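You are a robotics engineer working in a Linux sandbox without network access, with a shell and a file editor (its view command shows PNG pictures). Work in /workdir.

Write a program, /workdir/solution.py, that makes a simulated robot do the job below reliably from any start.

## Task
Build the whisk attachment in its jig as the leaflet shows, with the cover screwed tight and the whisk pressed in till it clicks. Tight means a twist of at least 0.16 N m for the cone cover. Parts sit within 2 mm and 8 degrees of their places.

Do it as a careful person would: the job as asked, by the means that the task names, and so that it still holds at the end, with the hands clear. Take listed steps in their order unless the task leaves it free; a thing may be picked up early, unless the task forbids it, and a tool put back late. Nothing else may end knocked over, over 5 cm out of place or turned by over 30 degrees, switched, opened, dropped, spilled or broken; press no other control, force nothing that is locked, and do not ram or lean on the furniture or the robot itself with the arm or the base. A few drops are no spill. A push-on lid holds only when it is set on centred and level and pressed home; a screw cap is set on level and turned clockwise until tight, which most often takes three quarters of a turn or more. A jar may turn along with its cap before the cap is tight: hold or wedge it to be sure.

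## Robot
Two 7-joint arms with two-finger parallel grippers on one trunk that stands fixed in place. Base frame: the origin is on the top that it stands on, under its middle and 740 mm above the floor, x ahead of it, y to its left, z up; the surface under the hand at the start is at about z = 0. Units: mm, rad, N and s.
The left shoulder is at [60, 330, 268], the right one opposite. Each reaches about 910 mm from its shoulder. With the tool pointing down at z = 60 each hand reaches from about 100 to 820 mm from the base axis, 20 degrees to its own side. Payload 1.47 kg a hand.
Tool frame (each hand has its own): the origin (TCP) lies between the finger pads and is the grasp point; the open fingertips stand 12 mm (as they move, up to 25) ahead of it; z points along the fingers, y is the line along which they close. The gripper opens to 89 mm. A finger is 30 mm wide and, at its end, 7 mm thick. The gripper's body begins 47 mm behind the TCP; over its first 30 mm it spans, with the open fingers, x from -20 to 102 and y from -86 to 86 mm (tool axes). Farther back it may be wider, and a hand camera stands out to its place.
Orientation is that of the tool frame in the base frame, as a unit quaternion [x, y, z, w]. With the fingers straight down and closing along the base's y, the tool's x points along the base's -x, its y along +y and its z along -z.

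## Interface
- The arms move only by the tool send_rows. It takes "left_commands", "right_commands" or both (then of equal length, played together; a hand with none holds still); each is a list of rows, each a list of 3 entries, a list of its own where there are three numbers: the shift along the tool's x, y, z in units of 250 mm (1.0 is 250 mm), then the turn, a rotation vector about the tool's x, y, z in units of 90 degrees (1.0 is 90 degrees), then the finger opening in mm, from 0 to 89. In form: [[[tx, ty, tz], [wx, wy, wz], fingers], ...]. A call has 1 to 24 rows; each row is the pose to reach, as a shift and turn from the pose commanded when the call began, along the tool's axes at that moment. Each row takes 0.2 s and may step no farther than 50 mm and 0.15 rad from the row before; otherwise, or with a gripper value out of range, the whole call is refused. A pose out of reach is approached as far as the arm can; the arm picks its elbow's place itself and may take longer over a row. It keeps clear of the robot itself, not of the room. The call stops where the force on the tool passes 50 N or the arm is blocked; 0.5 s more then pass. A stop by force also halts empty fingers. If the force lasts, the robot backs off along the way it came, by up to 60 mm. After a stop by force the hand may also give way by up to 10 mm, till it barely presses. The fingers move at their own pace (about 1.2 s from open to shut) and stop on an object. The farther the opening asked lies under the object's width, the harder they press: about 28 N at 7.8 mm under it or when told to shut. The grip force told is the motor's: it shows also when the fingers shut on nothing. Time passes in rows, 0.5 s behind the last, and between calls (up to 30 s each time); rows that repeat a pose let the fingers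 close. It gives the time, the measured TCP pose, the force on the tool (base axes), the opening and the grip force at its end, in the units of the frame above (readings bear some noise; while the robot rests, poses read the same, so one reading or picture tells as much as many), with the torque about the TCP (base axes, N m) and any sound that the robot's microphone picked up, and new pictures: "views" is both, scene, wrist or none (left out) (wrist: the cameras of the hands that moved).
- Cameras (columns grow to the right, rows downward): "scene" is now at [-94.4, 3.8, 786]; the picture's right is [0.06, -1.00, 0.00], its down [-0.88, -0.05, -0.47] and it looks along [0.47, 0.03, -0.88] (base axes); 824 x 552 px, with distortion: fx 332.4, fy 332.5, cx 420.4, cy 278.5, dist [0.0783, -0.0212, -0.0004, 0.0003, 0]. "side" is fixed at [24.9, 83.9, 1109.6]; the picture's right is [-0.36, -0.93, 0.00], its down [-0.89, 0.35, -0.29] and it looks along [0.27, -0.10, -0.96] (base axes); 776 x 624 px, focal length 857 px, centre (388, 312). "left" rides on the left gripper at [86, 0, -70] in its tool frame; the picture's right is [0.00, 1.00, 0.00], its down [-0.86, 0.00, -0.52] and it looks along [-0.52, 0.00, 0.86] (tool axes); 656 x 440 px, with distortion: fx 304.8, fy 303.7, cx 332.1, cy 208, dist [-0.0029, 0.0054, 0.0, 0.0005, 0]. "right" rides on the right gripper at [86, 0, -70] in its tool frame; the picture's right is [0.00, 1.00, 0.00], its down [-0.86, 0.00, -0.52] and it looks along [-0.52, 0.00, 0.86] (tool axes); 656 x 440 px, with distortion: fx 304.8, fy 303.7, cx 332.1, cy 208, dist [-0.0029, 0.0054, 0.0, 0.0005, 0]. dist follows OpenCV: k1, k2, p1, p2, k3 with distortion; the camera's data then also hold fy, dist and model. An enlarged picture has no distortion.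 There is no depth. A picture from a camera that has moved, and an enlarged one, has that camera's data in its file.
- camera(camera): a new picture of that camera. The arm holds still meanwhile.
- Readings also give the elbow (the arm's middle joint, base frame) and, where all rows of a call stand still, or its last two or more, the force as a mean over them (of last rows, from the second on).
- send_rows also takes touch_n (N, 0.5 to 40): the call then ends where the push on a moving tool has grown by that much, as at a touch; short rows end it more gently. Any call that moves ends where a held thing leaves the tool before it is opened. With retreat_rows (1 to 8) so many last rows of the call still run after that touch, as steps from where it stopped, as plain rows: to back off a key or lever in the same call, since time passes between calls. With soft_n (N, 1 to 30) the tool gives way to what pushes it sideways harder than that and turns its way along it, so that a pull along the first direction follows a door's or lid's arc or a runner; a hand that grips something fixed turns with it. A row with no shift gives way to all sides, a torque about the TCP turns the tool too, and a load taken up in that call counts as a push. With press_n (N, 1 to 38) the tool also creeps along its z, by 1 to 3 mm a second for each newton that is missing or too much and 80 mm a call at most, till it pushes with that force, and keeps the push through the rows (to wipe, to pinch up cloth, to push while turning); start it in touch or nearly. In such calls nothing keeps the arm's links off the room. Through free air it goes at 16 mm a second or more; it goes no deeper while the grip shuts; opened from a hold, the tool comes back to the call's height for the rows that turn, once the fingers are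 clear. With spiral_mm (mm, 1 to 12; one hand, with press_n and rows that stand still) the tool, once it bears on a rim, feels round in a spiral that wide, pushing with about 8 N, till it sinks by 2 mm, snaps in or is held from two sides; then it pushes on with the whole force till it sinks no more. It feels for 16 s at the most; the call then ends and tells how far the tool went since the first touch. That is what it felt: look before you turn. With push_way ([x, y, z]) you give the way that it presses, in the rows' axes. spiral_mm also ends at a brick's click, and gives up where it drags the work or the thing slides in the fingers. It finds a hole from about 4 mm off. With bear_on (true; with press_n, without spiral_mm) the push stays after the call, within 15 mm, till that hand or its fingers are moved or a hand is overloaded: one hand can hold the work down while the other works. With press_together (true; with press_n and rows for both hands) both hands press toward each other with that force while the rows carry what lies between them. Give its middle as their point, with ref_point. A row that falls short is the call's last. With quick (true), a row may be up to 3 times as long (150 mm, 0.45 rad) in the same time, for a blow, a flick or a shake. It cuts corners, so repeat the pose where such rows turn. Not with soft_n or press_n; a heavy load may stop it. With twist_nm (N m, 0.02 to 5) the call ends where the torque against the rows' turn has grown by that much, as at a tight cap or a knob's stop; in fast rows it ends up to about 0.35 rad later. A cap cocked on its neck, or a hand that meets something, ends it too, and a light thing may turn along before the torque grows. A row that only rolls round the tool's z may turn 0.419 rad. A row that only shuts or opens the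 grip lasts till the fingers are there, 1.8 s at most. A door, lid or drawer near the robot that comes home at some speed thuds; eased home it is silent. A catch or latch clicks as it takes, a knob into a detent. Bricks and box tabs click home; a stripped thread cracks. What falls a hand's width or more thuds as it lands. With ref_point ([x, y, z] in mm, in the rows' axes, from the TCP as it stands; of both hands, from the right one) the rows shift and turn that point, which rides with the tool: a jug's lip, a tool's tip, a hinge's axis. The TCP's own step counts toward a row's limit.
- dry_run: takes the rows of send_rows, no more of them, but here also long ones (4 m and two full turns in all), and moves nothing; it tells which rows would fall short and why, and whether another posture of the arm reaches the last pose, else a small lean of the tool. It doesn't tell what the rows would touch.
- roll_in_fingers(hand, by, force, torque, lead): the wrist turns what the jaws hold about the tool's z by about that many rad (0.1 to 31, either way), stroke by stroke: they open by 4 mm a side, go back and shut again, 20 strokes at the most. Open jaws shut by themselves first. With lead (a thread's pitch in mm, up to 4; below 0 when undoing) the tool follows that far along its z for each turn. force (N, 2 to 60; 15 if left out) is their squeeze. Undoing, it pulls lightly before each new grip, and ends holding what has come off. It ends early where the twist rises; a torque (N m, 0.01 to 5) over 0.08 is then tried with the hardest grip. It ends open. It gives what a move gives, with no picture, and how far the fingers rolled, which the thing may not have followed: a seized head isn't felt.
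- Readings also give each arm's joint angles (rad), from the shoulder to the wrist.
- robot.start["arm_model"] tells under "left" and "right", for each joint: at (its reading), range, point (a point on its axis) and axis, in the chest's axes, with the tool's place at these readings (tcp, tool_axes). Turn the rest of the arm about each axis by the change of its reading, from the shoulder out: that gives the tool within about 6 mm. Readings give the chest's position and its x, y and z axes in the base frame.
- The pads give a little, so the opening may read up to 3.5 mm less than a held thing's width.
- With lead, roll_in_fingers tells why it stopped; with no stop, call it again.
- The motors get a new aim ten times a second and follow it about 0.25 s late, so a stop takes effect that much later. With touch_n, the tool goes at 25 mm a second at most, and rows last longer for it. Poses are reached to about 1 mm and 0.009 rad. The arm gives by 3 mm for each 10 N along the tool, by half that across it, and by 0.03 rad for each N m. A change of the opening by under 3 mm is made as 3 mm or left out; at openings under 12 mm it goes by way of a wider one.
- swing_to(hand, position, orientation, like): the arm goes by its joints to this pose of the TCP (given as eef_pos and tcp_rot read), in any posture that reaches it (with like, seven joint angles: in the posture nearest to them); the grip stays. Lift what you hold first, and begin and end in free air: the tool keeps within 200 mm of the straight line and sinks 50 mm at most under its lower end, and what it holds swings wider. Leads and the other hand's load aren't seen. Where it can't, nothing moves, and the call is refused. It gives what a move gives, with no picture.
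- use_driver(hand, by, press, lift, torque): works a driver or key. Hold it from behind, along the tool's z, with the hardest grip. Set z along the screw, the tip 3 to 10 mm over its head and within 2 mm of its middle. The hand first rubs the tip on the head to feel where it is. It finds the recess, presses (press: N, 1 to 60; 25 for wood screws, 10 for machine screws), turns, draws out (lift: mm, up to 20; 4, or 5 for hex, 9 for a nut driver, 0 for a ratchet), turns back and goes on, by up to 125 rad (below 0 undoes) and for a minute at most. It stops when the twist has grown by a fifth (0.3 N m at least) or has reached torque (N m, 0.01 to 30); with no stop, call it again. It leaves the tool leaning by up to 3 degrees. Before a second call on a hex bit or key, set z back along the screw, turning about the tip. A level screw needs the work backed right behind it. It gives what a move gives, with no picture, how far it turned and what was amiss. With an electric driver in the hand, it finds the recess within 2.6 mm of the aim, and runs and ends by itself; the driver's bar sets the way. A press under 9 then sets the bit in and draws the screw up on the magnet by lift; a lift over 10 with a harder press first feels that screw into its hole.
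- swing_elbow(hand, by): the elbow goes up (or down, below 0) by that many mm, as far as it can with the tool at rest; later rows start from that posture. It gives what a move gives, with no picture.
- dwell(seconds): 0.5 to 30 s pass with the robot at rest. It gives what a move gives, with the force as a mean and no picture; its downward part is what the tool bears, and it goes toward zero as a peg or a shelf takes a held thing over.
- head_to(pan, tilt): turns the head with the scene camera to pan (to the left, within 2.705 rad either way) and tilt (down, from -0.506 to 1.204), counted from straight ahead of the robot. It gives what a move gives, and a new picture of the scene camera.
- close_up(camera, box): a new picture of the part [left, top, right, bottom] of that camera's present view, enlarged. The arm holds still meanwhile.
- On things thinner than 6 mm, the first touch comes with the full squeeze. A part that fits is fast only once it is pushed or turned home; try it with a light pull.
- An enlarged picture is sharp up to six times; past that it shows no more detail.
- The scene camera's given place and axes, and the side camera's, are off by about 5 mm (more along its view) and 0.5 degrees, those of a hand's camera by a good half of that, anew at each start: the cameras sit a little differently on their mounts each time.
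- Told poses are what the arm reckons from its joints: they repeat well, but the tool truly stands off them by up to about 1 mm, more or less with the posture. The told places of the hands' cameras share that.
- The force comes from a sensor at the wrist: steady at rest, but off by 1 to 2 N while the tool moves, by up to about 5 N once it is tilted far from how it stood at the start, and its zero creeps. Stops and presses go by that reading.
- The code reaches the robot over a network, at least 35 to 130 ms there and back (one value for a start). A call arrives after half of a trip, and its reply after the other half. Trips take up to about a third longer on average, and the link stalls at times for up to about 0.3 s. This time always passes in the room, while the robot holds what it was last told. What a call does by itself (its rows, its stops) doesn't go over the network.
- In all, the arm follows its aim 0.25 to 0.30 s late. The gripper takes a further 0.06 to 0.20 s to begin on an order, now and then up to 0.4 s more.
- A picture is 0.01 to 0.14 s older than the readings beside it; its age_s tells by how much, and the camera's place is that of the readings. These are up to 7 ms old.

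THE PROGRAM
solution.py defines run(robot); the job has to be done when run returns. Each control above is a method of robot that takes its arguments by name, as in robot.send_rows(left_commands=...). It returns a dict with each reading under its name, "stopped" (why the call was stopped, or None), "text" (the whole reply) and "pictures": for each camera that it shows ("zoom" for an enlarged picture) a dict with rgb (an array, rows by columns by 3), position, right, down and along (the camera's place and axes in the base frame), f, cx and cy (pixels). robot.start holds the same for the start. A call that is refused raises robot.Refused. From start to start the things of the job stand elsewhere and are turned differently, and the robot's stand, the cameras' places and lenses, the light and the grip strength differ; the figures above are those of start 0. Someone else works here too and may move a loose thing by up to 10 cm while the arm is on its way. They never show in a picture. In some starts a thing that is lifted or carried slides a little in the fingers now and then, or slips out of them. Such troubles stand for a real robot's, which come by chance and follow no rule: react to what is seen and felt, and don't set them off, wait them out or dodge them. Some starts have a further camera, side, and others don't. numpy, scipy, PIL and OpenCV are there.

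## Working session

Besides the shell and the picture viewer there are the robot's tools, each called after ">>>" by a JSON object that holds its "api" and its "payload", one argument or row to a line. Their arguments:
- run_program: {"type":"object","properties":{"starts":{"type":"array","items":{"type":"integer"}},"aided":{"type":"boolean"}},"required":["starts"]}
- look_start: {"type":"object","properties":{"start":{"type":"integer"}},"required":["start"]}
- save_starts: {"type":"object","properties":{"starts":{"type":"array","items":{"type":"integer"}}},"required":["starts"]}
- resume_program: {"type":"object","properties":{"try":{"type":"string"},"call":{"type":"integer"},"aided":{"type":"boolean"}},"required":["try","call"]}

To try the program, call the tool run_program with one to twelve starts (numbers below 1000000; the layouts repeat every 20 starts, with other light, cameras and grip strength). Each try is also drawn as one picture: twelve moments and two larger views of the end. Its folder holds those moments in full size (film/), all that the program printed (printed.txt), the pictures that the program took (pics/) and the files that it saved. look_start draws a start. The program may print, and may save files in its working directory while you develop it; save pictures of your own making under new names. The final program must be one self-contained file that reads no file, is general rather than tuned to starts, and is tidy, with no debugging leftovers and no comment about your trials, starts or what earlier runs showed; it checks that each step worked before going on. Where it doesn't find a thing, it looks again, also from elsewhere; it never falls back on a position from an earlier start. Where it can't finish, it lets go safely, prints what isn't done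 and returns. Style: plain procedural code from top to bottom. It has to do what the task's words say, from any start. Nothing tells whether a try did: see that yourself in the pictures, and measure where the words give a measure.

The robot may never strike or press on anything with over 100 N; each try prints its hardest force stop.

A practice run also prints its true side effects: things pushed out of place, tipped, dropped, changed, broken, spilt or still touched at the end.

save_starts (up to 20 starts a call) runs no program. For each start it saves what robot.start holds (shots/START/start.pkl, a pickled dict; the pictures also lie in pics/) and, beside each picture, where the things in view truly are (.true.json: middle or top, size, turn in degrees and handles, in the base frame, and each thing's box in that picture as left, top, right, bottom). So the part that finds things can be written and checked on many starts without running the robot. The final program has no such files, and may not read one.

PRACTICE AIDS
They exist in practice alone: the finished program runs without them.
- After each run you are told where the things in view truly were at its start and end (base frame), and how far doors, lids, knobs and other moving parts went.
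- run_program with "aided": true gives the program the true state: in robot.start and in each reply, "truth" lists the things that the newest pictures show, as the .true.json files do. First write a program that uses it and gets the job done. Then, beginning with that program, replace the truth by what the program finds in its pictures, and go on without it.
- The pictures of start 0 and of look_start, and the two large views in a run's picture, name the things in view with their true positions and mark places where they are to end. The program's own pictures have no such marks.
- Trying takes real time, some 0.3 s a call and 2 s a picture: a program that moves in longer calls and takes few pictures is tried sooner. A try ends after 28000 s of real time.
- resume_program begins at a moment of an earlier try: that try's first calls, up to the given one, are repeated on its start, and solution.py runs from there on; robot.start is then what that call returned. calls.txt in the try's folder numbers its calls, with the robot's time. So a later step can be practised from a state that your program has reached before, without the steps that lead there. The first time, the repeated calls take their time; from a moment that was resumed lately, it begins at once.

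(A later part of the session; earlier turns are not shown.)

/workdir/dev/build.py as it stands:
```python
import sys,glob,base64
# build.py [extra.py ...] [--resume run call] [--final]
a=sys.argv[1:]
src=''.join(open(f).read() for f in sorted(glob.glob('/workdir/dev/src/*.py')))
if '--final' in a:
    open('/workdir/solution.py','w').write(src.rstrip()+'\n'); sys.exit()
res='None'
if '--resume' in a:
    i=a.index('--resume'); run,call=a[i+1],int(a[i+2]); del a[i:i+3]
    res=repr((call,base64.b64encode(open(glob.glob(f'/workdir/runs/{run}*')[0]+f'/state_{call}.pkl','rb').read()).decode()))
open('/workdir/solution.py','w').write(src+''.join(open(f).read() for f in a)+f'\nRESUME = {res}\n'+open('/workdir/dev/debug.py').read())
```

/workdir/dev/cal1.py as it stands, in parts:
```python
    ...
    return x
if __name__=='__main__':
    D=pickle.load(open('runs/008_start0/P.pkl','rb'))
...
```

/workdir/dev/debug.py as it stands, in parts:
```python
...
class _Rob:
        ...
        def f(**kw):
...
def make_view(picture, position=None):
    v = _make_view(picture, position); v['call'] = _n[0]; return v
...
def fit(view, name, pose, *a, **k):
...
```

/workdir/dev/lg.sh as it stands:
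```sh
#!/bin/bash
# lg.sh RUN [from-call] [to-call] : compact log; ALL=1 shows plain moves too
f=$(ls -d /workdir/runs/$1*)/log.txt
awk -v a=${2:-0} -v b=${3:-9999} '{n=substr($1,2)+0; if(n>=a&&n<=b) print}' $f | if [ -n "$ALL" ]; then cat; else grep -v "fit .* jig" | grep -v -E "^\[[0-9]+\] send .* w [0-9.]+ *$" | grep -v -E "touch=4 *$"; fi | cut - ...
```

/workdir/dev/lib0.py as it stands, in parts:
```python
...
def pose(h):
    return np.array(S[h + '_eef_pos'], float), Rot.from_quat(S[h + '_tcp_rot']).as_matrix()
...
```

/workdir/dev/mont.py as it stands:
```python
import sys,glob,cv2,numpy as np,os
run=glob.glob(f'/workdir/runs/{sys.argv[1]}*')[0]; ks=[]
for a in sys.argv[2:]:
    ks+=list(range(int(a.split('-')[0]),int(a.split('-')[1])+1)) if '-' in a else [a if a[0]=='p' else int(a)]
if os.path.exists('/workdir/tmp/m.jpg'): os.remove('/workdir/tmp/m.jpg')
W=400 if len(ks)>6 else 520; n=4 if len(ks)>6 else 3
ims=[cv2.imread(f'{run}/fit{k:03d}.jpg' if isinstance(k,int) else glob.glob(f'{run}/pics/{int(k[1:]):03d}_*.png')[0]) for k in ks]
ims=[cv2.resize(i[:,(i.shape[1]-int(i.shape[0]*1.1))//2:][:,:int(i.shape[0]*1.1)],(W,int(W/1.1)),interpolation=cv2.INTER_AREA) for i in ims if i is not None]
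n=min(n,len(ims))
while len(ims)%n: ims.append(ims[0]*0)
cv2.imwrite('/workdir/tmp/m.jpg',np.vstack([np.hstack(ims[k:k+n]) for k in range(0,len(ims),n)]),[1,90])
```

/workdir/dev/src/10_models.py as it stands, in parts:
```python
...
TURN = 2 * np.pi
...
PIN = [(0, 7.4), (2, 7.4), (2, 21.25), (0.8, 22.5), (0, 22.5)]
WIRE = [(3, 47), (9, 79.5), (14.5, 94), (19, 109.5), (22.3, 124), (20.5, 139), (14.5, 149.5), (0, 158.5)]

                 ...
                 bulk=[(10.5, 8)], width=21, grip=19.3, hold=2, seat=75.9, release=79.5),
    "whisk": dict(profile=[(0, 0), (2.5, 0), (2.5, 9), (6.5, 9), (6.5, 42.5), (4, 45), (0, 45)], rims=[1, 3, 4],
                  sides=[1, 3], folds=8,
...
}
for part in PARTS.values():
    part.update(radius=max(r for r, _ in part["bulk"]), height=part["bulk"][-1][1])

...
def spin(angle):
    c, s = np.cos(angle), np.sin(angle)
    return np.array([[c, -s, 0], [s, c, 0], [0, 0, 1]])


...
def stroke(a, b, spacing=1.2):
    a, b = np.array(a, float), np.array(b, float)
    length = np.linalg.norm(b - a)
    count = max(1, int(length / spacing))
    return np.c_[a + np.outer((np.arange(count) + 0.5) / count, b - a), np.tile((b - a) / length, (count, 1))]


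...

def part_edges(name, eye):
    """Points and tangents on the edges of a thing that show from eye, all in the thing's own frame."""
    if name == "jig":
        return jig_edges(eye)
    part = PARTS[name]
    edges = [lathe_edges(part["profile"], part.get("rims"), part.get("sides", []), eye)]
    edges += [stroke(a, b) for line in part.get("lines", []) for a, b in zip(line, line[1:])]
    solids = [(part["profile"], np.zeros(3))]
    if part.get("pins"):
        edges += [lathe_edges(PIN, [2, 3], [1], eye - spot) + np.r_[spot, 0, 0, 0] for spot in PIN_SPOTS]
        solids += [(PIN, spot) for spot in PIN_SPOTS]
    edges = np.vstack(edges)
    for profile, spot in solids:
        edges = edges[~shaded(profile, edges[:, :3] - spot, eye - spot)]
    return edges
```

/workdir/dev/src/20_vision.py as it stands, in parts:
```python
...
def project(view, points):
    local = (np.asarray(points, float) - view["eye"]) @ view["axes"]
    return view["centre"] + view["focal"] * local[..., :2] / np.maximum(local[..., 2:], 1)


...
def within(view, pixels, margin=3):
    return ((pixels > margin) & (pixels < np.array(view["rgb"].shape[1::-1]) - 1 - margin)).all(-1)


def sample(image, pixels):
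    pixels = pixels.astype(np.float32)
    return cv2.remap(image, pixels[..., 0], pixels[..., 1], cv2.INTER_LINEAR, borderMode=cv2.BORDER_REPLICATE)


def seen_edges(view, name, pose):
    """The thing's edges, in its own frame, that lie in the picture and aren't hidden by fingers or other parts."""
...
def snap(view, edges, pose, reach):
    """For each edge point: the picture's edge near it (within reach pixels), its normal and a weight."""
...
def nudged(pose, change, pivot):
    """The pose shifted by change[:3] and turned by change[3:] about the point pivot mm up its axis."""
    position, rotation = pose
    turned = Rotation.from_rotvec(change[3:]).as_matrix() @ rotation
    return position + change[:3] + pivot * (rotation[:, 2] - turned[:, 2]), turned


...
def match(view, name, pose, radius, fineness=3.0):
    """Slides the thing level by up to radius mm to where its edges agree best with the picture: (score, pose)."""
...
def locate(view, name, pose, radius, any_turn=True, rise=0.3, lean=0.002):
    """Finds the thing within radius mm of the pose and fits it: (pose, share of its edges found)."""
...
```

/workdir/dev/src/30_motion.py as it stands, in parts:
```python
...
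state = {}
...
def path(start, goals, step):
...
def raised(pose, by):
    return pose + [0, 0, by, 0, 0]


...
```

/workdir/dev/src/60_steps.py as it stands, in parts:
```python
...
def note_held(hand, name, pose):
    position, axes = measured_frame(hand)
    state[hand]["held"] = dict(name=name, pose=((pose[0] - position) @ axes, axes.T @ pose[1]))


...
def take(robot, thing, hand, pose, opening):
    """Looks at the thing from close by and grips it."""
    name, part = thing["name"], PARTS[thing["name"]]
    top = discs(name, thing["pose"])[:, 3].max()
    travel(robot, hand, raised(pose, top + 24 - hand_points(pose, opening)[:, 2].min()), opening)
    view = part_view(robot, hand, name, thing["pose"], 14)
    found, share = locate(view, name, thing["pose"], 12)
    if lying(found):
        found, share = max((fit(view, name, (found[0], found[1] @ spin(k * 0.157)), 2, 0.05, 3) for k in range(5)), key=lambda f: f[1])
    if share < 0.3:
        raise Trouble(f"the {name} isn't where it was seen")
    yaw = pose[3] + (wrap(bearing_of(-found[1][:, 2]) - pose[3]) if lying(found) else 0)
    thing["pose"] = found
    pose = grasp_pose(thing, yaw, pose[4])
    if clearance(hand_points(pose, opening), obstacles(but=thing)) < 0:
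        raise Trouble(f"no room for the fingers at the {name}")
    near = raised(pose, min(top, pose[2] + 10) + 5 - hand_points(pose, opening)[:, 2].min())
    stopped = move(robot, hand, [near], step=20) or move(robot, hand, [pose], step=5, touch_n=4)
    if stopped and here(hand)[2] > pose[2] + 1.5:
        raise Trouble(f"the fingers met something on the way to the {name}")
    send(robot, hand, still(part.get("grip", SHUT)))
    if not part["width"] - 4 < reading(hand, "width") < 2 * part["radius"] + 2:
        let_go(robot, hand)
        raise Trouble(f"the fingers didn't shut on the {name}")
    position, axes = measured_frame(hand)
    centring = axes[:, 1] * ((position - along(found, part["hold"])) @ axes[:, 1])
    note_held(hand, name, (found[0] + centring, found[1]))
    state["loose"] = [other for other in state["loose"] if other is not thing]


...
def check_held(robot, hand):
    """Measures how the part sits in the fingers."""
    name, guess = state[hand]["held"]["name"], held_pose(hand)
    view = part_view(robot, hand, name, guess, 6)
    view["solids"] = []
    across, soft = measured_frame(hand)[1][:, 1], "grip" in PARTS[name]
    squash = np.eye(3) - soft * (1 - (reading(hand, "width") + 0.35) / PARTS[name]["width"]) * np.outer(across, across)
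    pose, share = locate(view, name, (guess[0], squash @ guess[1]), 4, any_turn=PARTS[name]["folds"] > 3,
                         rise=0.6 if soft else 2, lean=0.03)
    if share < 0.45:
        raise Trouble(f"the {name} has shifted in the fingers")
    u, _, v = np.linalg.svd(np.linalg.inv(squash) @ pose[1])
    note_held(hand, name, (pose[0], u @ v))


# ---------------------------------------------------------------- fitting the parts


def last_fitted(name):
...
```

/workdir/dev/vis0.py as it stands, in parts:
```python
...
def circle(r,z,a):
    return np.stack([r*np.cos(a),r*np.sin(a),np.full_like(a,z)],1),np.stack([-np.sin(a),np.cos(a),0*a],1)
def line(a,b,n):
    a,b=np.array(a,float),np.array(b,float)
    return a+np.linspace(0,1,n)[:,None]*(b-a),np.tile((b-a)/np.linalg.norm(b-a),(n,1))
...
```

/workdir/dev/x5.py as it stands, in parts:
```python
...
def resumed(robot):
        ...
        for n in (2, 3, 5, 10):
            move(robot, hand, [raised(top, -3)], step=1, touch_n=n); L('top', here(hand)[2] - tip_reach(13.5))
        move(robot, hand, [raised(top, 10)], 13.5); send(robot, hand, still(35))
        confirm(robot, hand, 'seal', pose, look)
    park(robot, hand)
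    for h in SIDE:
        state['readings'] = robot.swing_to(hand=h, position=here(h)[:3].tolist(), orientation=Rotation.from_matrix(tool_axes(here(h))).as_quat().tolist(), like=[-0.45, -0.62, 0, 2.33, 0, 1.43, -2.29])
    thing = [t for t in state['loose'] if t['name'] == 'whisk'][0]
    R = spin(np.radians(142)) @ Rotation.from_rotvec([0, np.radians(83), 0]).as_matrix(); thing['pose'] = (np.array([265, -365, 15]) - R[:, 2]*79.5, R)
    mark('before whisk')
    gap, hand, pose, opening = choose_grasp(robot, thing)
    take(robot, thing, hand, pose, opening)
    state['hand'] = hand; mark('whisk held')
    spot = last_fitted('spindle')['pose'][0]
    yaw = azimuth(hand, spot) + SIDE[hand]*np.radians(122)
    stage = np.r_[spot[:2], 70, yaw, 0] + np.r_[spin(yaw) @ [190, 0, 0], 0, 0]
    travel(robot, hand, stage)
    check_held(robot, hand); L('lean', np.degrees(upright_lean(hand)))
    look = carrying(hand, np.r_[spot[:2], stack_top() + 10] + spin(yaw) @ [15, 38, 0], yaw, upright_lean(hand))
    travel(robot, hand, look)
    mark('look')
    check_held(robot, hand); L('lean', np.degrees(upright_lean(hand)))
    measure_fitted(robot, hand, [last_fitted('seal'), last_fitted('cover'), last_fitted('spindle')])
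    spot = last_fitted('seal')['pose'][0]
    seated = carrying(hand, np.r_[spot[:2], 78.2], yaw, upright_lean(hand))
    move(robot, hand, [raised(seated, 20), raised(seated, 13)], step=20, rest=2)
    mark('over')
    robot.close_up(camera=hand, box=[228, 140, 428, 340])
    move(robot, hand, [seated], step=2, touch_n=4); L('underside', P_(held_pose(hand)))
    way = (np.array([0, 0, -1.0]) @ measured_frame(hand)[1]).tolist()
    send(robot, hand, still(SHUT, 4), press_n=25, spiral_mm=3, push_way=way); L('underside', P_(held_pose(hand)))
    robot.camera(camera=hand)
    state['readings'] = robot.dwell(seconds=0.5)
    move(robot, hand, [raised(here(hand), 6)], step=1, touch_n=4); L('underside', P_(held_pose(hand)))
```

View /workdir/tmp/m.jpg

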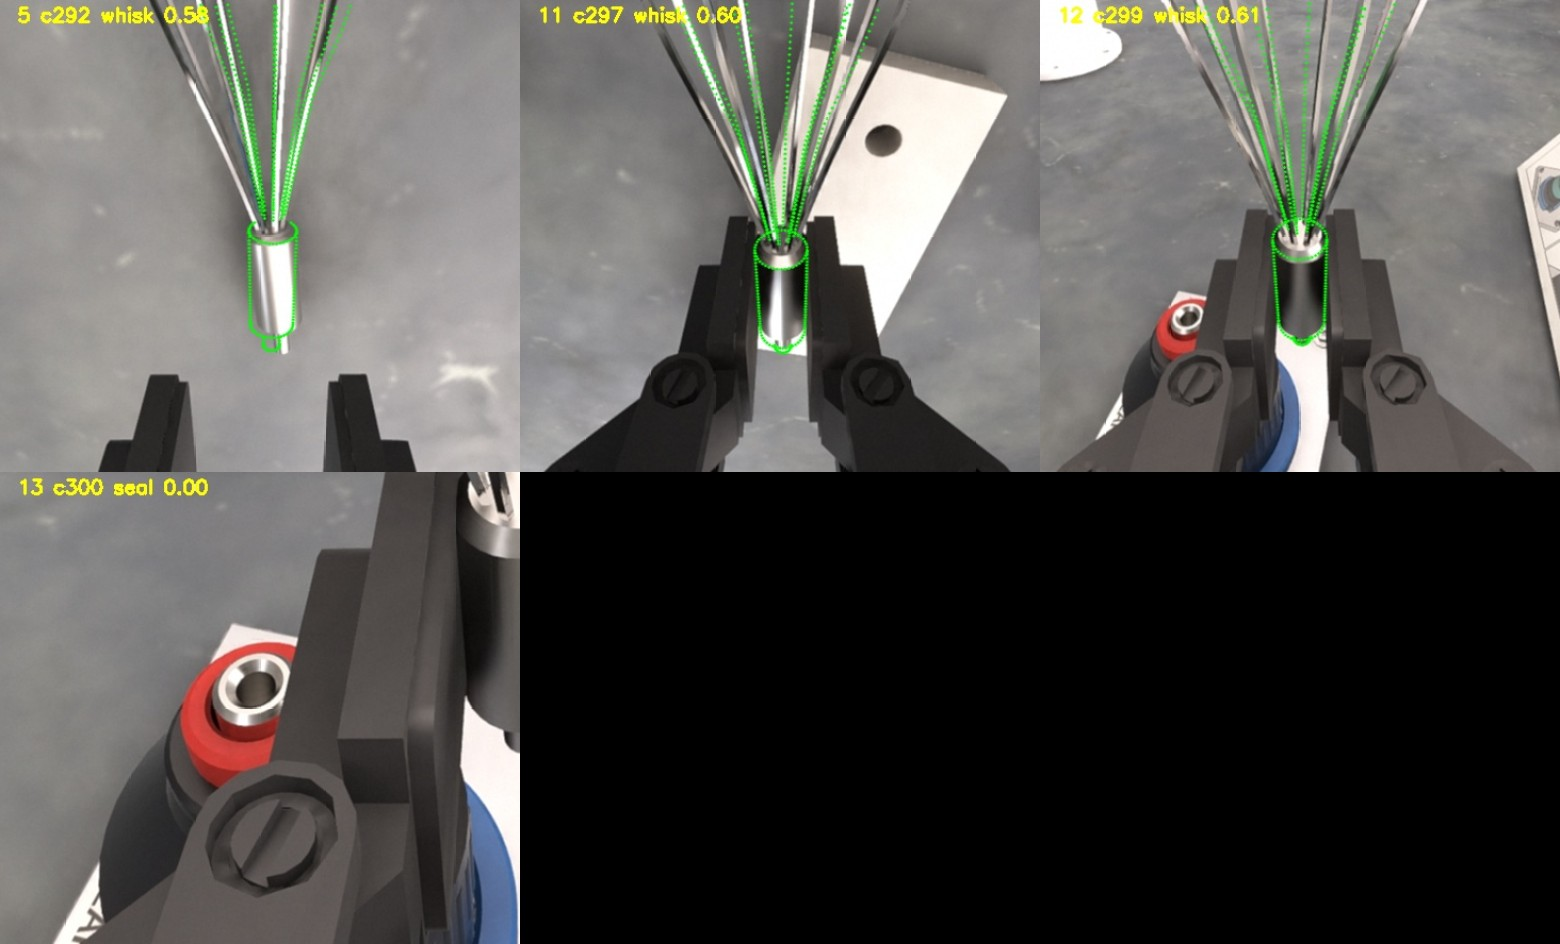

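```bash
cd /workdir && export OMP_NUM_THREADS=1 && cat > /tmp/t.py <<'E'
import pickle,glob,cv2,numpy as np
from scipy.optimize import least_squares
src=''.join(open(f).read() for f in sorted(glob.glob('/workdir/dev/src/*.py'))); exec(src)
def load(run,k):
    r=[r for r in pickle.load(open(glob.glob(f'/workdir/runs/{run}*')[0]+'/fits.pkl','rb')) if r['k']==k][0]
    ref=cv2.imread(glob.glob(f'/workdir/runs/{run}*')[0]+f'/fit{k:03d}.jpg').astype(float)
    ims=[cv2.imread(f) for f in glob.glob(f'/workdir/runs/{run}*/pics/*.png')]
    im=min((i for i in ims if i.shape==ref.shape),key=lambda i:np.abs(i-ref).mean())
    A=r['view']['axes']
    v=make_view(dict(rgb=im[:,:,::-1],right=A[:,0],down=A[:,1],along=A[:,2],position=r['view']['eye'],f=1,cx=0,cy=0)); v.update(r['view'])
    return v,r
if __name__=='__main__':
    v1,_=load('022',5); v2,r2=load('023',5)
    # rectified picture on the plane through the axis facing the camera
    out=[]
    for v in (v1,v2):
        R=spin(np.radians(138)) @ Rotation.from_rotvec([0,np.radians(83),0]).as_matrix(); p=np.array([265,-365,15.3])-R[:,2]*79.5
        n=np.cross(R[:,2],v['eye']-(p+80*R[:,2])); n/=np.linalg.norm(n)
        a,b=np.meshgrid(np.arange(-10,170,1/8),np.arange(-32,32,1/8))
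        im=sample(v['rgb'],project(v,p+a[...,None]*R[:,2]+b[...,None]*n))[:,:,::-1].copy()
        for z in range(0,170,10): cv2.line(im,((z+10)*8,0),((z+10)*8,512),(0,200,0),1); cv2.putText(im,str(z),((z+10)*8,12),0,.45,(0,255,255),1)
        for r in range(-30,31,10): cv2.line(im,(0,(r+32)*8),(1440,(r+32)*8),(0,200,0),1)
        out.append(im)
    cv2.imwrite('/workdir/tmp/m.jpg',np.vstack(out))
E
cp /tmp/t.py dev/replay.py; python /tmp/t.py
```

```text
(no output)
```

View /workdir/tmp/m.jpg

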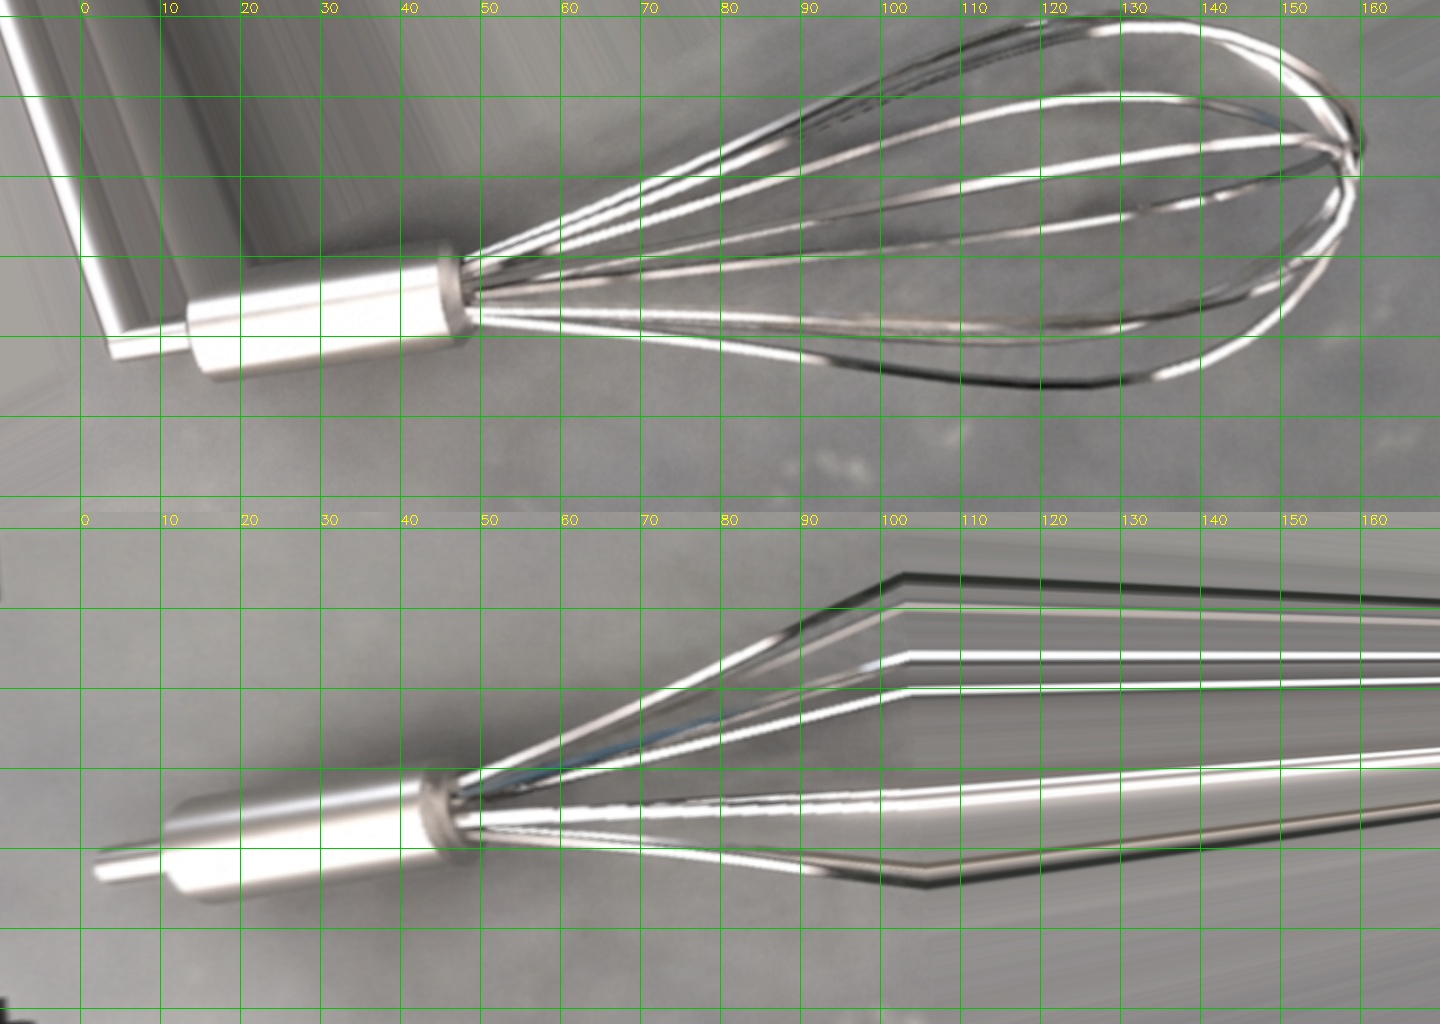

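```bash
cd /workdir && export OMP_NUM_THREADS=1 && python - <<'E'
p='dev/src/10_models.py'; s=open(p).read()
a=s.index('    "whisk": dict('); b=s.index('}\nfor part in')
s=s[:a]+'''    "whisk": dict(profile=[(0, 0), (2.5, 0), (2.5, 10), (7, 10), (7, 43), (5, 45), (0, 45)], rims=[1, 3, 4],
                  sides=[1, 3], folds=0,
                  bulk=[(2.5, 10), (7, 58), (12, 78), (18, 99), (23.5, 145), (17, 159)], width=14, hold=30, seat=77.5),
'''+s[b:]
s=s.replace("WIRE = [(3, 47), (9, 79.5), (14.5, 94), (19, 109.5), (22.3, 124), (20.5, 139), (14.5, 149.5), (0, 158.5)]","WIRE = [(3, 46), (17.8, 99), (22.3, 118), (22.5, 128), (20.5, 139), (15, 149), (8, 155.5), (0, 158.5)]")
open(p,'w').write(s)
E
cat > /tmp/t2.py <<'E'
import sys; sys.path.insert(0,'/workdir/dev'); from replay import *
def show(v,name,pose):
    im=v['rgb'][:,:,::-1].copy(); e=seen_edges(v,name,pose); px=project(v,e[:,:3]@pose[1].T+pose[0])
    for u,w in px: cv2.circle(im,(int(u*8),int(w*8)),4,(0,255,0),-1,cv2.LINE_AA,3)
    c=px.mean(0).astype(int); return cv2.resize(cv2.getRectSubPix(im,(160,200),tuple(map(float,c))),None,fx=3,fy=3,interpolation=cv2.INTER_CUBIC)
out=[]
for k in (5,11,12):
    v,r=load('023',k); g=r['pose']
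    for rise,lean in ((2,.05),(2,.01),(.5,.03)):
        p,s=locate(v,'whisk',g,4,False,rise,lean)
        print(k,np.round(g[0],1),np.round(g[1][:,2],3),'->',np.round(p[0],1),np.round(p[1][:,2],3),round(s,2))
    out.append(show(v,'whisk',p))
cv2.imwrite('/workdir/tmp/m.jpg',np.hstack(out))
E
python /tmp/t2.py
```

```text
5 [ 326.7 -408.5    5.3] [-0.782  0.611  0.122] -> [ 326.4 -408.     6. ] [-0.797  0.591  0.126] 0.52
5 [ 326.7 -408.5    5.3] [-0.782  0.611  0.122] -> [ 326.6 -408.1    5.9] [-0.797  0.591  0.122] 0.53
5 [ 326.7 -408.5    5.3] [-0.782  0.611  0.122] -> [ 326.9 -408.3    5.4] [-0.798  0.591  0.12 ] 0.52
11 [ 432.3 -213.    49.2] [-0.244  0.964  0.102] -> [ 433.9 -213.4   49.7] [-0.278  0.957  0.084] 0.73
11 [ 432.3 -213.    49.2] [-0.244  0.964  0.102] -> [ 433.9 -214.1   47.9] [-0.271  0.957  0.105] 0.72
11 [ 432.3 -213.    49.2] [-0.244  0.964  0.102] -> [ 433.9 -213.3   49.7] [-0.28   0.956  0.085] 0.76
12 [421.1  -5.8  97.7] [-0.002 -0.003  1.   ] -> [421.4  -4.9  97.9] [ 0.006 -0.028  1.   ] 0.63
12 [421.1  -5.8  97.7] [-0.002 -0.003  1.   ] -> [420.9  -3.2  94.6] [-0.004 -0.01   1.   ] 0.61
12 [421.1  -5.8  97.7] [-0.002 -0.003  1.   ] -> [421.4  -4.9  97.7] [ 0.005 -0.025  1.   ] 0.61
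```

View /workdir/tmp/m.jpg

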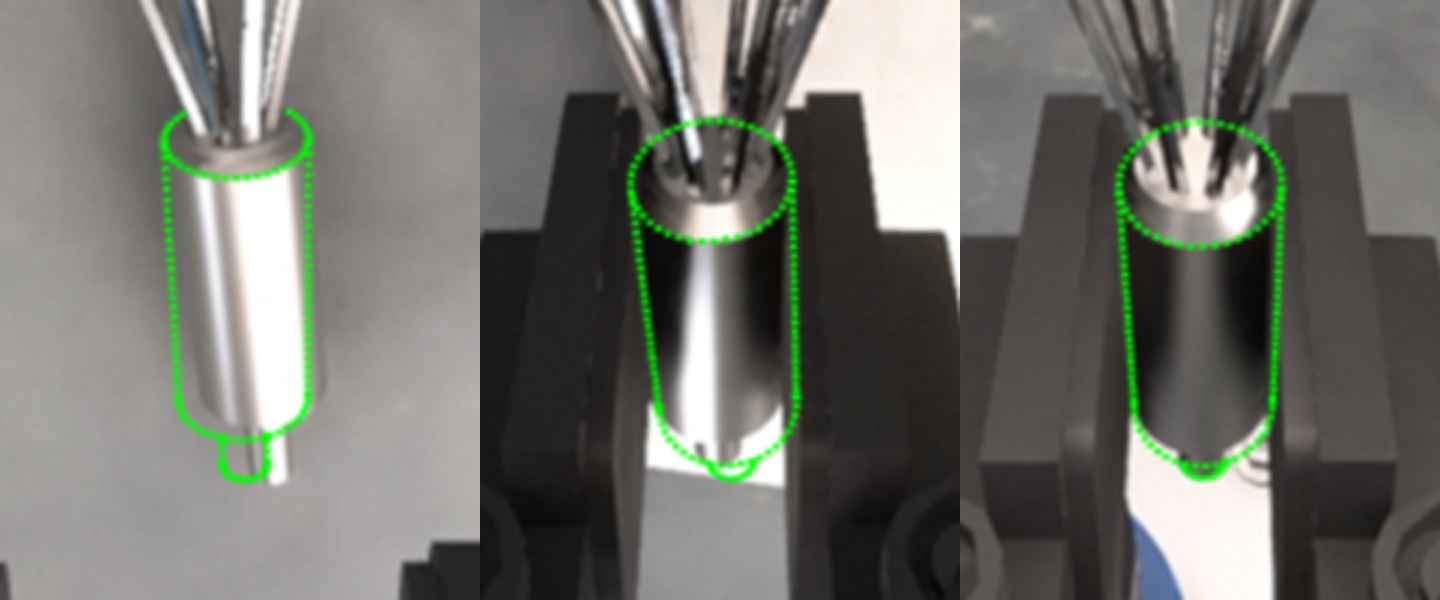

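```bash
cd /workdir && export OMP_NUM_THREADS=1 && python - <<'E'
p='dev/src/10_models.py'; s=open(p).read()
s=s.replace('''profile=[(0, 0), (2.5, 0), (2.5, 10), (7, 10), (7, 43), (5, 45), (0, 45)], rims=[1, 3, 4],
                  sides=[1, 3]''','''profile=[(0, 0), (2.5, 0), (2.5, 10), (5.5, 10), (7, 11.5), (7, 43), (5, 45), (0, 45)],
                  rims=[1, 4, 5, 6], sides=[1, 4]''')
open(p,'w').write(s)
p='dev/src/60_steps.py'; s=open(p).read()
s=s.replace('''        found, share = max((fit(view, name, (found[0], found[1] @ spin(k * 0.157)), 2, 0.05, 3) for k in range(5)), key=lambda f: f[1])
''','''        tries = [match(view, name, nudged(found, np.array([0, 0, 0, 0, 0, a]), 28), 4) for a in np.linspace(-.2, .2, 9)]
        found, share = fit(view, name, max(tries, key=lambda t: t[0])[1], 1, 0.01, 1)
''')
s=s.replace('''    note_held(hand, name, (pose[0], u @ v))
''','''    note_held(hand, name, (pose[0], u @ v))
    if name == "whisk":
        offset, rotation = state[hand]["held"]["pose"]
        axis = rotation[:, 2] * [1, 0, 1]
        state[hand]["held"]["pose"] = (offset * [1, 0, 1], Rotation.align_vectors([axis], [rotation[:, 2]])[0].as_matrix() @ rotation)
''')
open(p,'w').write(s)
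p='dev/x5.py'; s=open(p).read()
s=s.replace("[15, 38, 0]","[45, 55, 0]").replace("np.r_[spot[:2], 78.2]","np.r_[spot[:2], 77.5]").replace("np.radians(142)","np.radians(146)")
s=s.replace("[raised(seated, 20), raised(seated, 13)]","[raised(seated, 21), raised(seated, 14)]")
open(p,'w').write(s)
E
python /tmp/t2.py; python dev/build.py dev/x5.py --resume 019 269 && python dev/mock.py 18; tail -1 tmp/mock/log.txt | cut -c1-160
```

```text
5 [ 326.7 -408.5    5.3] [-0.782  0.611  0.122] -> [ 326.7 -408.3    5.6] [-0.795  0.594  0.123] 0.51
5 [ 326.7 -408.5    5.3] [-0.782  0.611  0.122] -> [ 326.8 -408.3    5.6] [-0.795  0.594  0.122] 0.52
5 [ 326.7 -408.5    5.3] [-0.782  0.611  0.122] -> [ 326.9 -408.4    5.4] [-0.796  0.593  0.121] 0.52
11 [ 432.3 -213.    49.2] [-0.244  0.964  0.102] -> [ 433.6 -213.1   50. ] [-0.273  0.958  0.083] 0.75
11 [ 432.3 -213.    49.2] [-0.244  0.964  0.102] -> [ 433.6 -213.7   48.2] [-0.266  0.958  0.106] 0.75
11 [ 432.3 -213.    49.2] [-0.244  0.964  0.102] -> [ 433.7 -213.2   49.8] [-0.273  0.958  0.084] 0.75
12 [421.1  -5.8  97.7] [-0.002 -0.003  1.   ] -> [420.6  -2.9  94.5] [ 0.003 -0.013  1.   ] 0.72
12 [421.1  -5.8  97.7] [-0.002 -0.003  1.   ] -> [420.4  -2.1  93. ] [-0.001 -0.006  1.   ] 0.82
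12 [421.1  -5.8  97.7] [-0.002 -0.003  1.   ] -> [421.2  -4.6  97.6] [ 0.008 -0.027  1.   ] 0.68
[307] underside 380.2 1.3 83.5 y104.0 t0.0
```

>>> {"api": "resume_program", "payload": {
  "try": "019_start18",
  "call": 269
}}

```text
start 18: the program crashed; ended at 446 s after 24 calls; force stops 0; side effects: none; picture: runs/024_start18/film.png
truly, at the start (base frame, mm): gearbox cup middle [436.0, 118.0, 12.0], turned -160.0 degrees; wide bush middle [340.0, -185.0, 4.0], turned 43.0 degrees; sun pinion middle [456.0, -92.0, 15.0], turned -46.0 degrees; planet carrier middle [346.0, 117.0, 11.0], turned 64.0 degrees; planet gear middle [201.0, 77.0, 5.0], turned -55.0 degrees; planet gear middle [265.0, 22.0, 5.0], turned 112.0 degrees; planet gear middle [376.0, -123.0, 5.0], turned 91.0 degrees; ring gear middle [320.0, 397.0, 9.0], turned 143.0 degrees; output spindle middle [276.0, -100.0, 20.0], turned 86.0 degrees; spacer middle [230.0, -47.0, 4.0], turned -106.0 degrees; spindle bearing middle [490.0, -10.0, 4.0], turned -85.0 degrees; cone cover middle [298.0, 235.0, 26.0], turned -150.0 degrees; splash seal middle [282.0, 61.0, 4.0], turned 25.0 degrees; balloon whisk middle [265.0, -365.0, 15.0], turned -106.0 degrees; whisk holder middle [450.0, -200.0, 8.0], turned -90.0 degrees; leaflet middle [628.0, 17.0, 133.0], turned -89.0 degrees
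truly, at the end (base frame, mm): gearbox cup middle [380.0, 0.0, 20.0], turned -91.0 degrees; output spindle middle [381.0, 0.0, 67.0], turned 56.0 degrees; spindle bearing middle [380.0, 0.0, 67.0], turned -79.0 degrees; cone cover middle [380.0, 0.0, 50.0], turned 87.0 degrees; splash seal middle [381.0, 0.0, 80.0], turned 14.0 degrees; balloon whisk middle [265.0, -364.0, 15.0], turned -105.0 degrees; whisk holder middle [450.0, -200.0, 8.0], turned -90.0 degrees
Traceback (most recent call last):
  File "solution.py", line 1040, in run
    resumed(r)
    ~~~~~~~^^^
  File "solution.py", line 962, in resumed
    take(robot, thing, hand, pose, opening)
    ~~~~^^^^^^^^^^^^^^^^^^^^^^^^^^^^^^^^^^^
  File "solution.py", line 781, in take
    raise Trouble(f"the fingers met something on the way to the {name}")
<run_path>.Trouble: the fingers met something on the way to the whisk
```

```bash
cd /workdir; ALL=1 W=260 dev/lg.sh 024 290; python dev/mont.py 024 5-6
```

```text
[290] send r 442.9 306.3 -392.2 96.1 y-33.8 l-0.2 F -0.1 0.2 0.6 T 0.0 q -0.2 -0.6 -0.1 3.0 -0.1 0.7 -2.8 w 27.6  
[291]   fit 5 whisk 324.1 -400.4 5.3 y147.0 t83.0 s 0.51
[291]   fit 6 whisk 323.6 -400.9 5.6 y138.2 t83.2 s 0.37
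[292] send r 444.1 301.3 -381.6 66.0 y-41.9 l0.1 F -0.6 -0.3 0.6 T 0.01 q -0.2 -0.5 0.0 3.0 0.0 0.6 -2.6 w 27.6  
[293] send r 446.2 301.2 -381.0 38.5 y-41.8 l0.2 F -0.3 0.1 0.4 T 0.0 q -0.2 -0.3 -0.0 3.0 -0.0 0.4 -2.6 w 27.6 touch=4 stopped in row 8 (right hand): TOUCH
```

View /workdir/tmp/m.jpg

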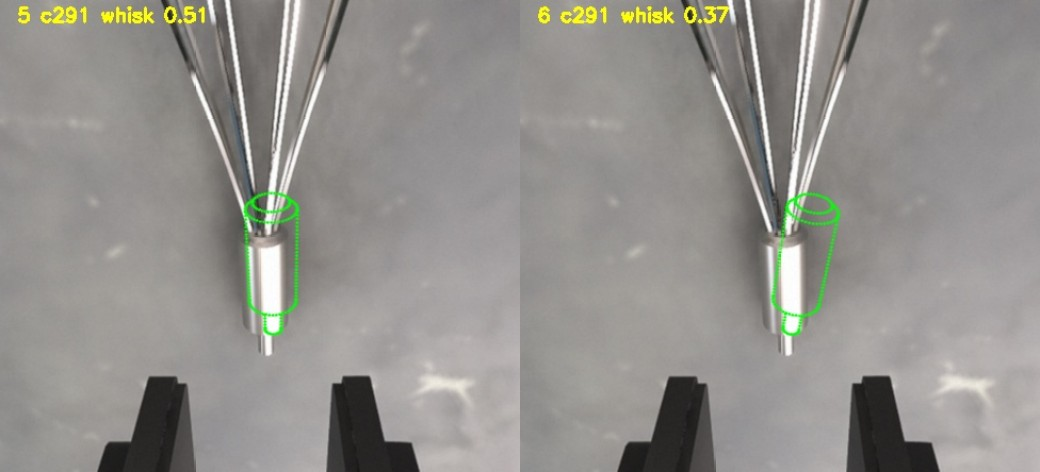

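```bash
cd /workdir && export OMP_NUM_THREADS=1 && python - <<'E'
p='dev/src/10_models.py'; s=open(p).read()
s=s.replace("rims=[1, 4, 5, 6], sides=[1, 4], folds=0,","rims=[1, 4, 5, 6], sides=[1, 4], wires=True, folds=8,")
s=s.replace('''    edges = np.vstack(edges)
    for profile, spot in solids:''','''    if part.get("wires"):
        edges.append(wire_edges(eye))
    edges = np.vstack(edges)
    for profile, spot in solids:''')
s=s.replace('''def part_edges(''','''def wire_edges(eye):
    wire = np.vstack([stroke((r0, 0, z0), (r1, 0, z1), 5) for (r0, z0), (r1, z1) in zip(WIRE, WIRE[1:])])
    wires = np.vstack([(wire.reshape(-1, 3) @ spin(k * TURN / 8).T).reshape(-1, 6) for k in range(8)])
    aside = np.cross(wires[:, 3:], eye - wires[:, :3])
    aside = np.c_[WIRE_RADIUS * aside / np.linalg.norm(aside, axis=1, keepdims=True), 0 * aside]
    return np.vstack([wires + aside, wires - aside])


def part_edges(''')
s=s.replace("WIRE = [(3, 46), (17.8, 99),","WIRE_RADIUS = 0.7\nWIRE = [(4, 50), (11.9, 78.5), (17.8, 99),")
open(p,'w').write(s)
E
cat > /tmp/t2.py <<'E'
import sys; sys.path.insert(0,'/workdir/dev'); import replay; from replay import *
def show(v,name,pose):
    im=cv2.resize(v['rgb'][:,:,::-1],None,fx=1.5,fy=1.5,interpolation=cv2.INTER_CUBIC); e=seen_edges(v,name,pose); px=(project(v,e[:,:3]@pose[1].T+pose[0])+.5)*1.5-.5
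    for u,w in px: cv2.circle(im,(int(u*8),int(w*8)),6,(0,255,0),-1,cv2.LINE_AA,3)
    return im[:660]
R=spin(np.radians(146.5)) @ Rotation.from_rotvec([0,np.radians(83),0]).as_matrix(); bench=(np.array([265,-365,15.3])-R[:,2]*79.5,R)
def search(v,g,rad,span,rise,lean):
    tries=[match(v,'whisk',nudged((g[0],g[1]@spin(k*TURN/56)),np.array([0,0,0,0,0,a]),40),rad) for k in range(7) for a in span]
    tries.sort(key=lambda t:-t[0]); print([round(t[0],2) for t in tries[:6]])
    return max((fit(v,'whisk',t[1],rise,lean,1) for t in tries[:3]),key=lambda f:f[1])
V=[];out=[]
for run,k in (('022',5),('023',5),('024',5),('023',11),('023',12)):
    v,r=load(run,k); g=bench if k==5 else r['pose']
    p,s=search(v,g,8 if k==5 else 4,np.linspace(-.07,.07,5) if k==5 else [0],1,.02)
    print(run,k,np.round(g[0],1),np.round(g[1][:,2],3),'->',np.round(p[0],1),np.round(p[1][:,2],3),round(s,2)); V.append([v,p])
W0=np.array(WIRE)
for it in range(6):
    marks=[]
    for v,p in V:
        e=wire_edges((v['eye']-p[0])@p[1]); ok=within(v,project(v,e[:,:3]@p[1].T+p[0])); marks.append((ok,)+snap(v,e,p,3))
    W=np.array(replay.WIRE); n=len(W); counts=[max(1,int(np.linalg.norm(a-b)/5)) for a,b in zip(W,W[1:])]
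    def edges(Wt,rad,eye):
        wire=np.vstack([stroke((r0,0,z0),(r1,0,z1),np.hypot(r1-r0,z1-z0)/(c+.5)) for (r0,z0),(r1,z1),c in zip(Wt,Wt[1:],counts)])
        wires=np.vstack([(wire.reshape(-1,3)@spin(k*TURN/8).T).reshape(-1,6) for k in range(8)])
        a=np.cross(wires[:,3:],eye-wires[:,:3]); a=rad*a/np.linalg.norm(a,axis=1,keepdims=True); return np.vstack([wires[:,:3]+a,wires[:,:3]-a])
    def res(x):
        Wt=W.copy(); Wt[:-1,0]+=x[:n-1]; Wt[-1,1]+=x[n-1]; o=[x*1.0]
        for (v,p),(ok,f,nn,w) in zip(V,marks):
            o.append(ok*w*((project(v,edges(Wt,replay.WIRE_RADIUS+x[n],(v['eye']-p[0])@p[1])@p[1].T+p[0])-f)*nn).sum(1))
        return np.concatenate(o)
    x=least_squares(res,np.zeros(n+1),loss='cauchy',f_scale=.7).x
    W[:-1,0]+=x[:n-1]; W[-1,1]+=x[n-1]; replay.WIRE=[tuple(w) for w in W]; replay.WIRE_RADIUS+=x[n]
    sh=[]
    for vp in V: vp[1],s=fit(vp[0],'whisk',vp[1],2,.03,.7); sh.append(round(s,2))
    print(np.round(W,1).tolist(),round(replay.WIRE_RADIUS,2),sh)
for v,p in V: print(np.round(p[0],1),np.round(p[1][:,2],3))
ims=[show(v,'whisk',p) for v,p in V]
cv2.imwrite('/workdir/tmp/m.jpg',np.vstack([np.hstack([ims[0],ims[2][:,250:730]]),np.hstack([ims[3][:,126:858],ims[4][:,126:858]])]))
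E
python /tmp/t2.py
```

```text
[0.55, 0.54, 0.51, 0.5, 0.49, 0.48]
022 5 [ 330.8 -408.6    5.6] [-0.828  0.548  0.122] -> [ 328.3 -406.8    5.4] [-0.827  0.548  0.125] 0.6
[0.48, 0.45, 0.44, 0.43, 0.43, 0.43]
023 5 [ 330.8 -408.6    5.6] [-0.828  0.548  0.122] -> [ 328.6 -406.1    5.1] [-0.831  0.543  0.124] 0.67
[0.46, 0.44, 0.44, 0.44, 0.43, 0.42]
024 5 [ 330.8 -408.6    5.6] [-0.828  0.548  0.122] -> [ 329.  -406.5    5. ] [-0.83   0.545  0.122] 0.67
[0.52, 0.49, 0.49, 0.47, 0.46, 0.46]
023 11 [ 432.3 -213.    49.2] [-0.244  0.964  0.102] -> [ 432.6 -214.1   47.6] [-0.239  0.964  0.115] 0.69
[0.54, 0.51, 0.49, 0.49, 0.48, 0.47]
023 12 [421.1  -5.8  97.7] [-0.002 -0.003  1.   ] -> [420.9  -4.2  96.7] [-0.002 -0.02   1.   ] 0.64
[[4.1, 50.0], [11.9, 78.5], [18.0, 99.0], [22.3, 118.0], [22.7, 128.0], [20.4, 139.0], [14.6, 149.0], [8.9, 155.5], [0.0, 158.0]] 0.62 [np.float32(0.64), np.float32(0.69), np.float32(0.71), np.float32(0.71), np.float32(0.66)]
[[4.3, 50.0], [11.9, 78.5], [18.1, 99.0], [22.3, 118.0], [22.6, 128.0], [20.3, 139.0], [14.5, 149.0], [8.9, 155.5], [0.0, 158.2]] 0.58 [np.float32(0.65), np.float32(0.71), np.float32(0.7), np.float32(0.7), np.float32(0.68)]
[[4.4, 50.0], [11.9, 78.5], [18.1, 99.0], [22.3, 118.0], [22.6, 128.0], [20.0, 139.0], [14.5, 149.0], [8.9, 155.5], [0.0, 158.5]] 0.55 [np.float32(0.66), np.float32(0.72), np.float32(0.69), np.float32(0.72), np.float32(0.73)]
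[[4.5, 50.0], [11.9, 78.5], [18.1, 99.0], [22.4, 118.0], [22.6, 128.0], [19.8, 139.0], [14.6, 149.0], [8.8, 155.5], [0.0, 158.6]] 0.52 [np.float32(0.66), np.float32(0.74), np.float32(0.7), np.float32(0.74), np.float32(0.71)]
[[4.5, 50.0], [11.9, 78.5], [18.2, 99.0], [22.4, 118.0], [22.7, 128.0], [19.8, 139.0], [14.6, 149.0], [8.7, 155.5], [0.0, 158.7]] 0.51 [np.float32(0.66), np.float32(0.76), np.float32(0.69), np.float32(0.75), np.float32(0.72)]
[[4.5, 50.0], [11.9, 78.5], [18.2, 99.0], [22.5, 118.0], [22.8, 128.0], [19.7, 139.0], [14.6, 149.0], [8.7, 155.5], [0.0, 158.7]] 0.5 [np.float32(0.65), np.float32(0.76), np.float32(0.68), np.float32(0.75), np.float32(0.73)]
[ 328.4 -406.6    4.5] [-0.828  0.544  0.132]
[ 328.1 -405.7    5. ] [-0.83   0.539  0.146]
[ 330.5 -407.6    3. ] [-0.832  0.548  0.092]
[ 432.8 -214.7   47.1] [-0.242  0.964  0.113]
[420.1  -0.9  91. ] [-0.005 -0.001  1.   ]
```

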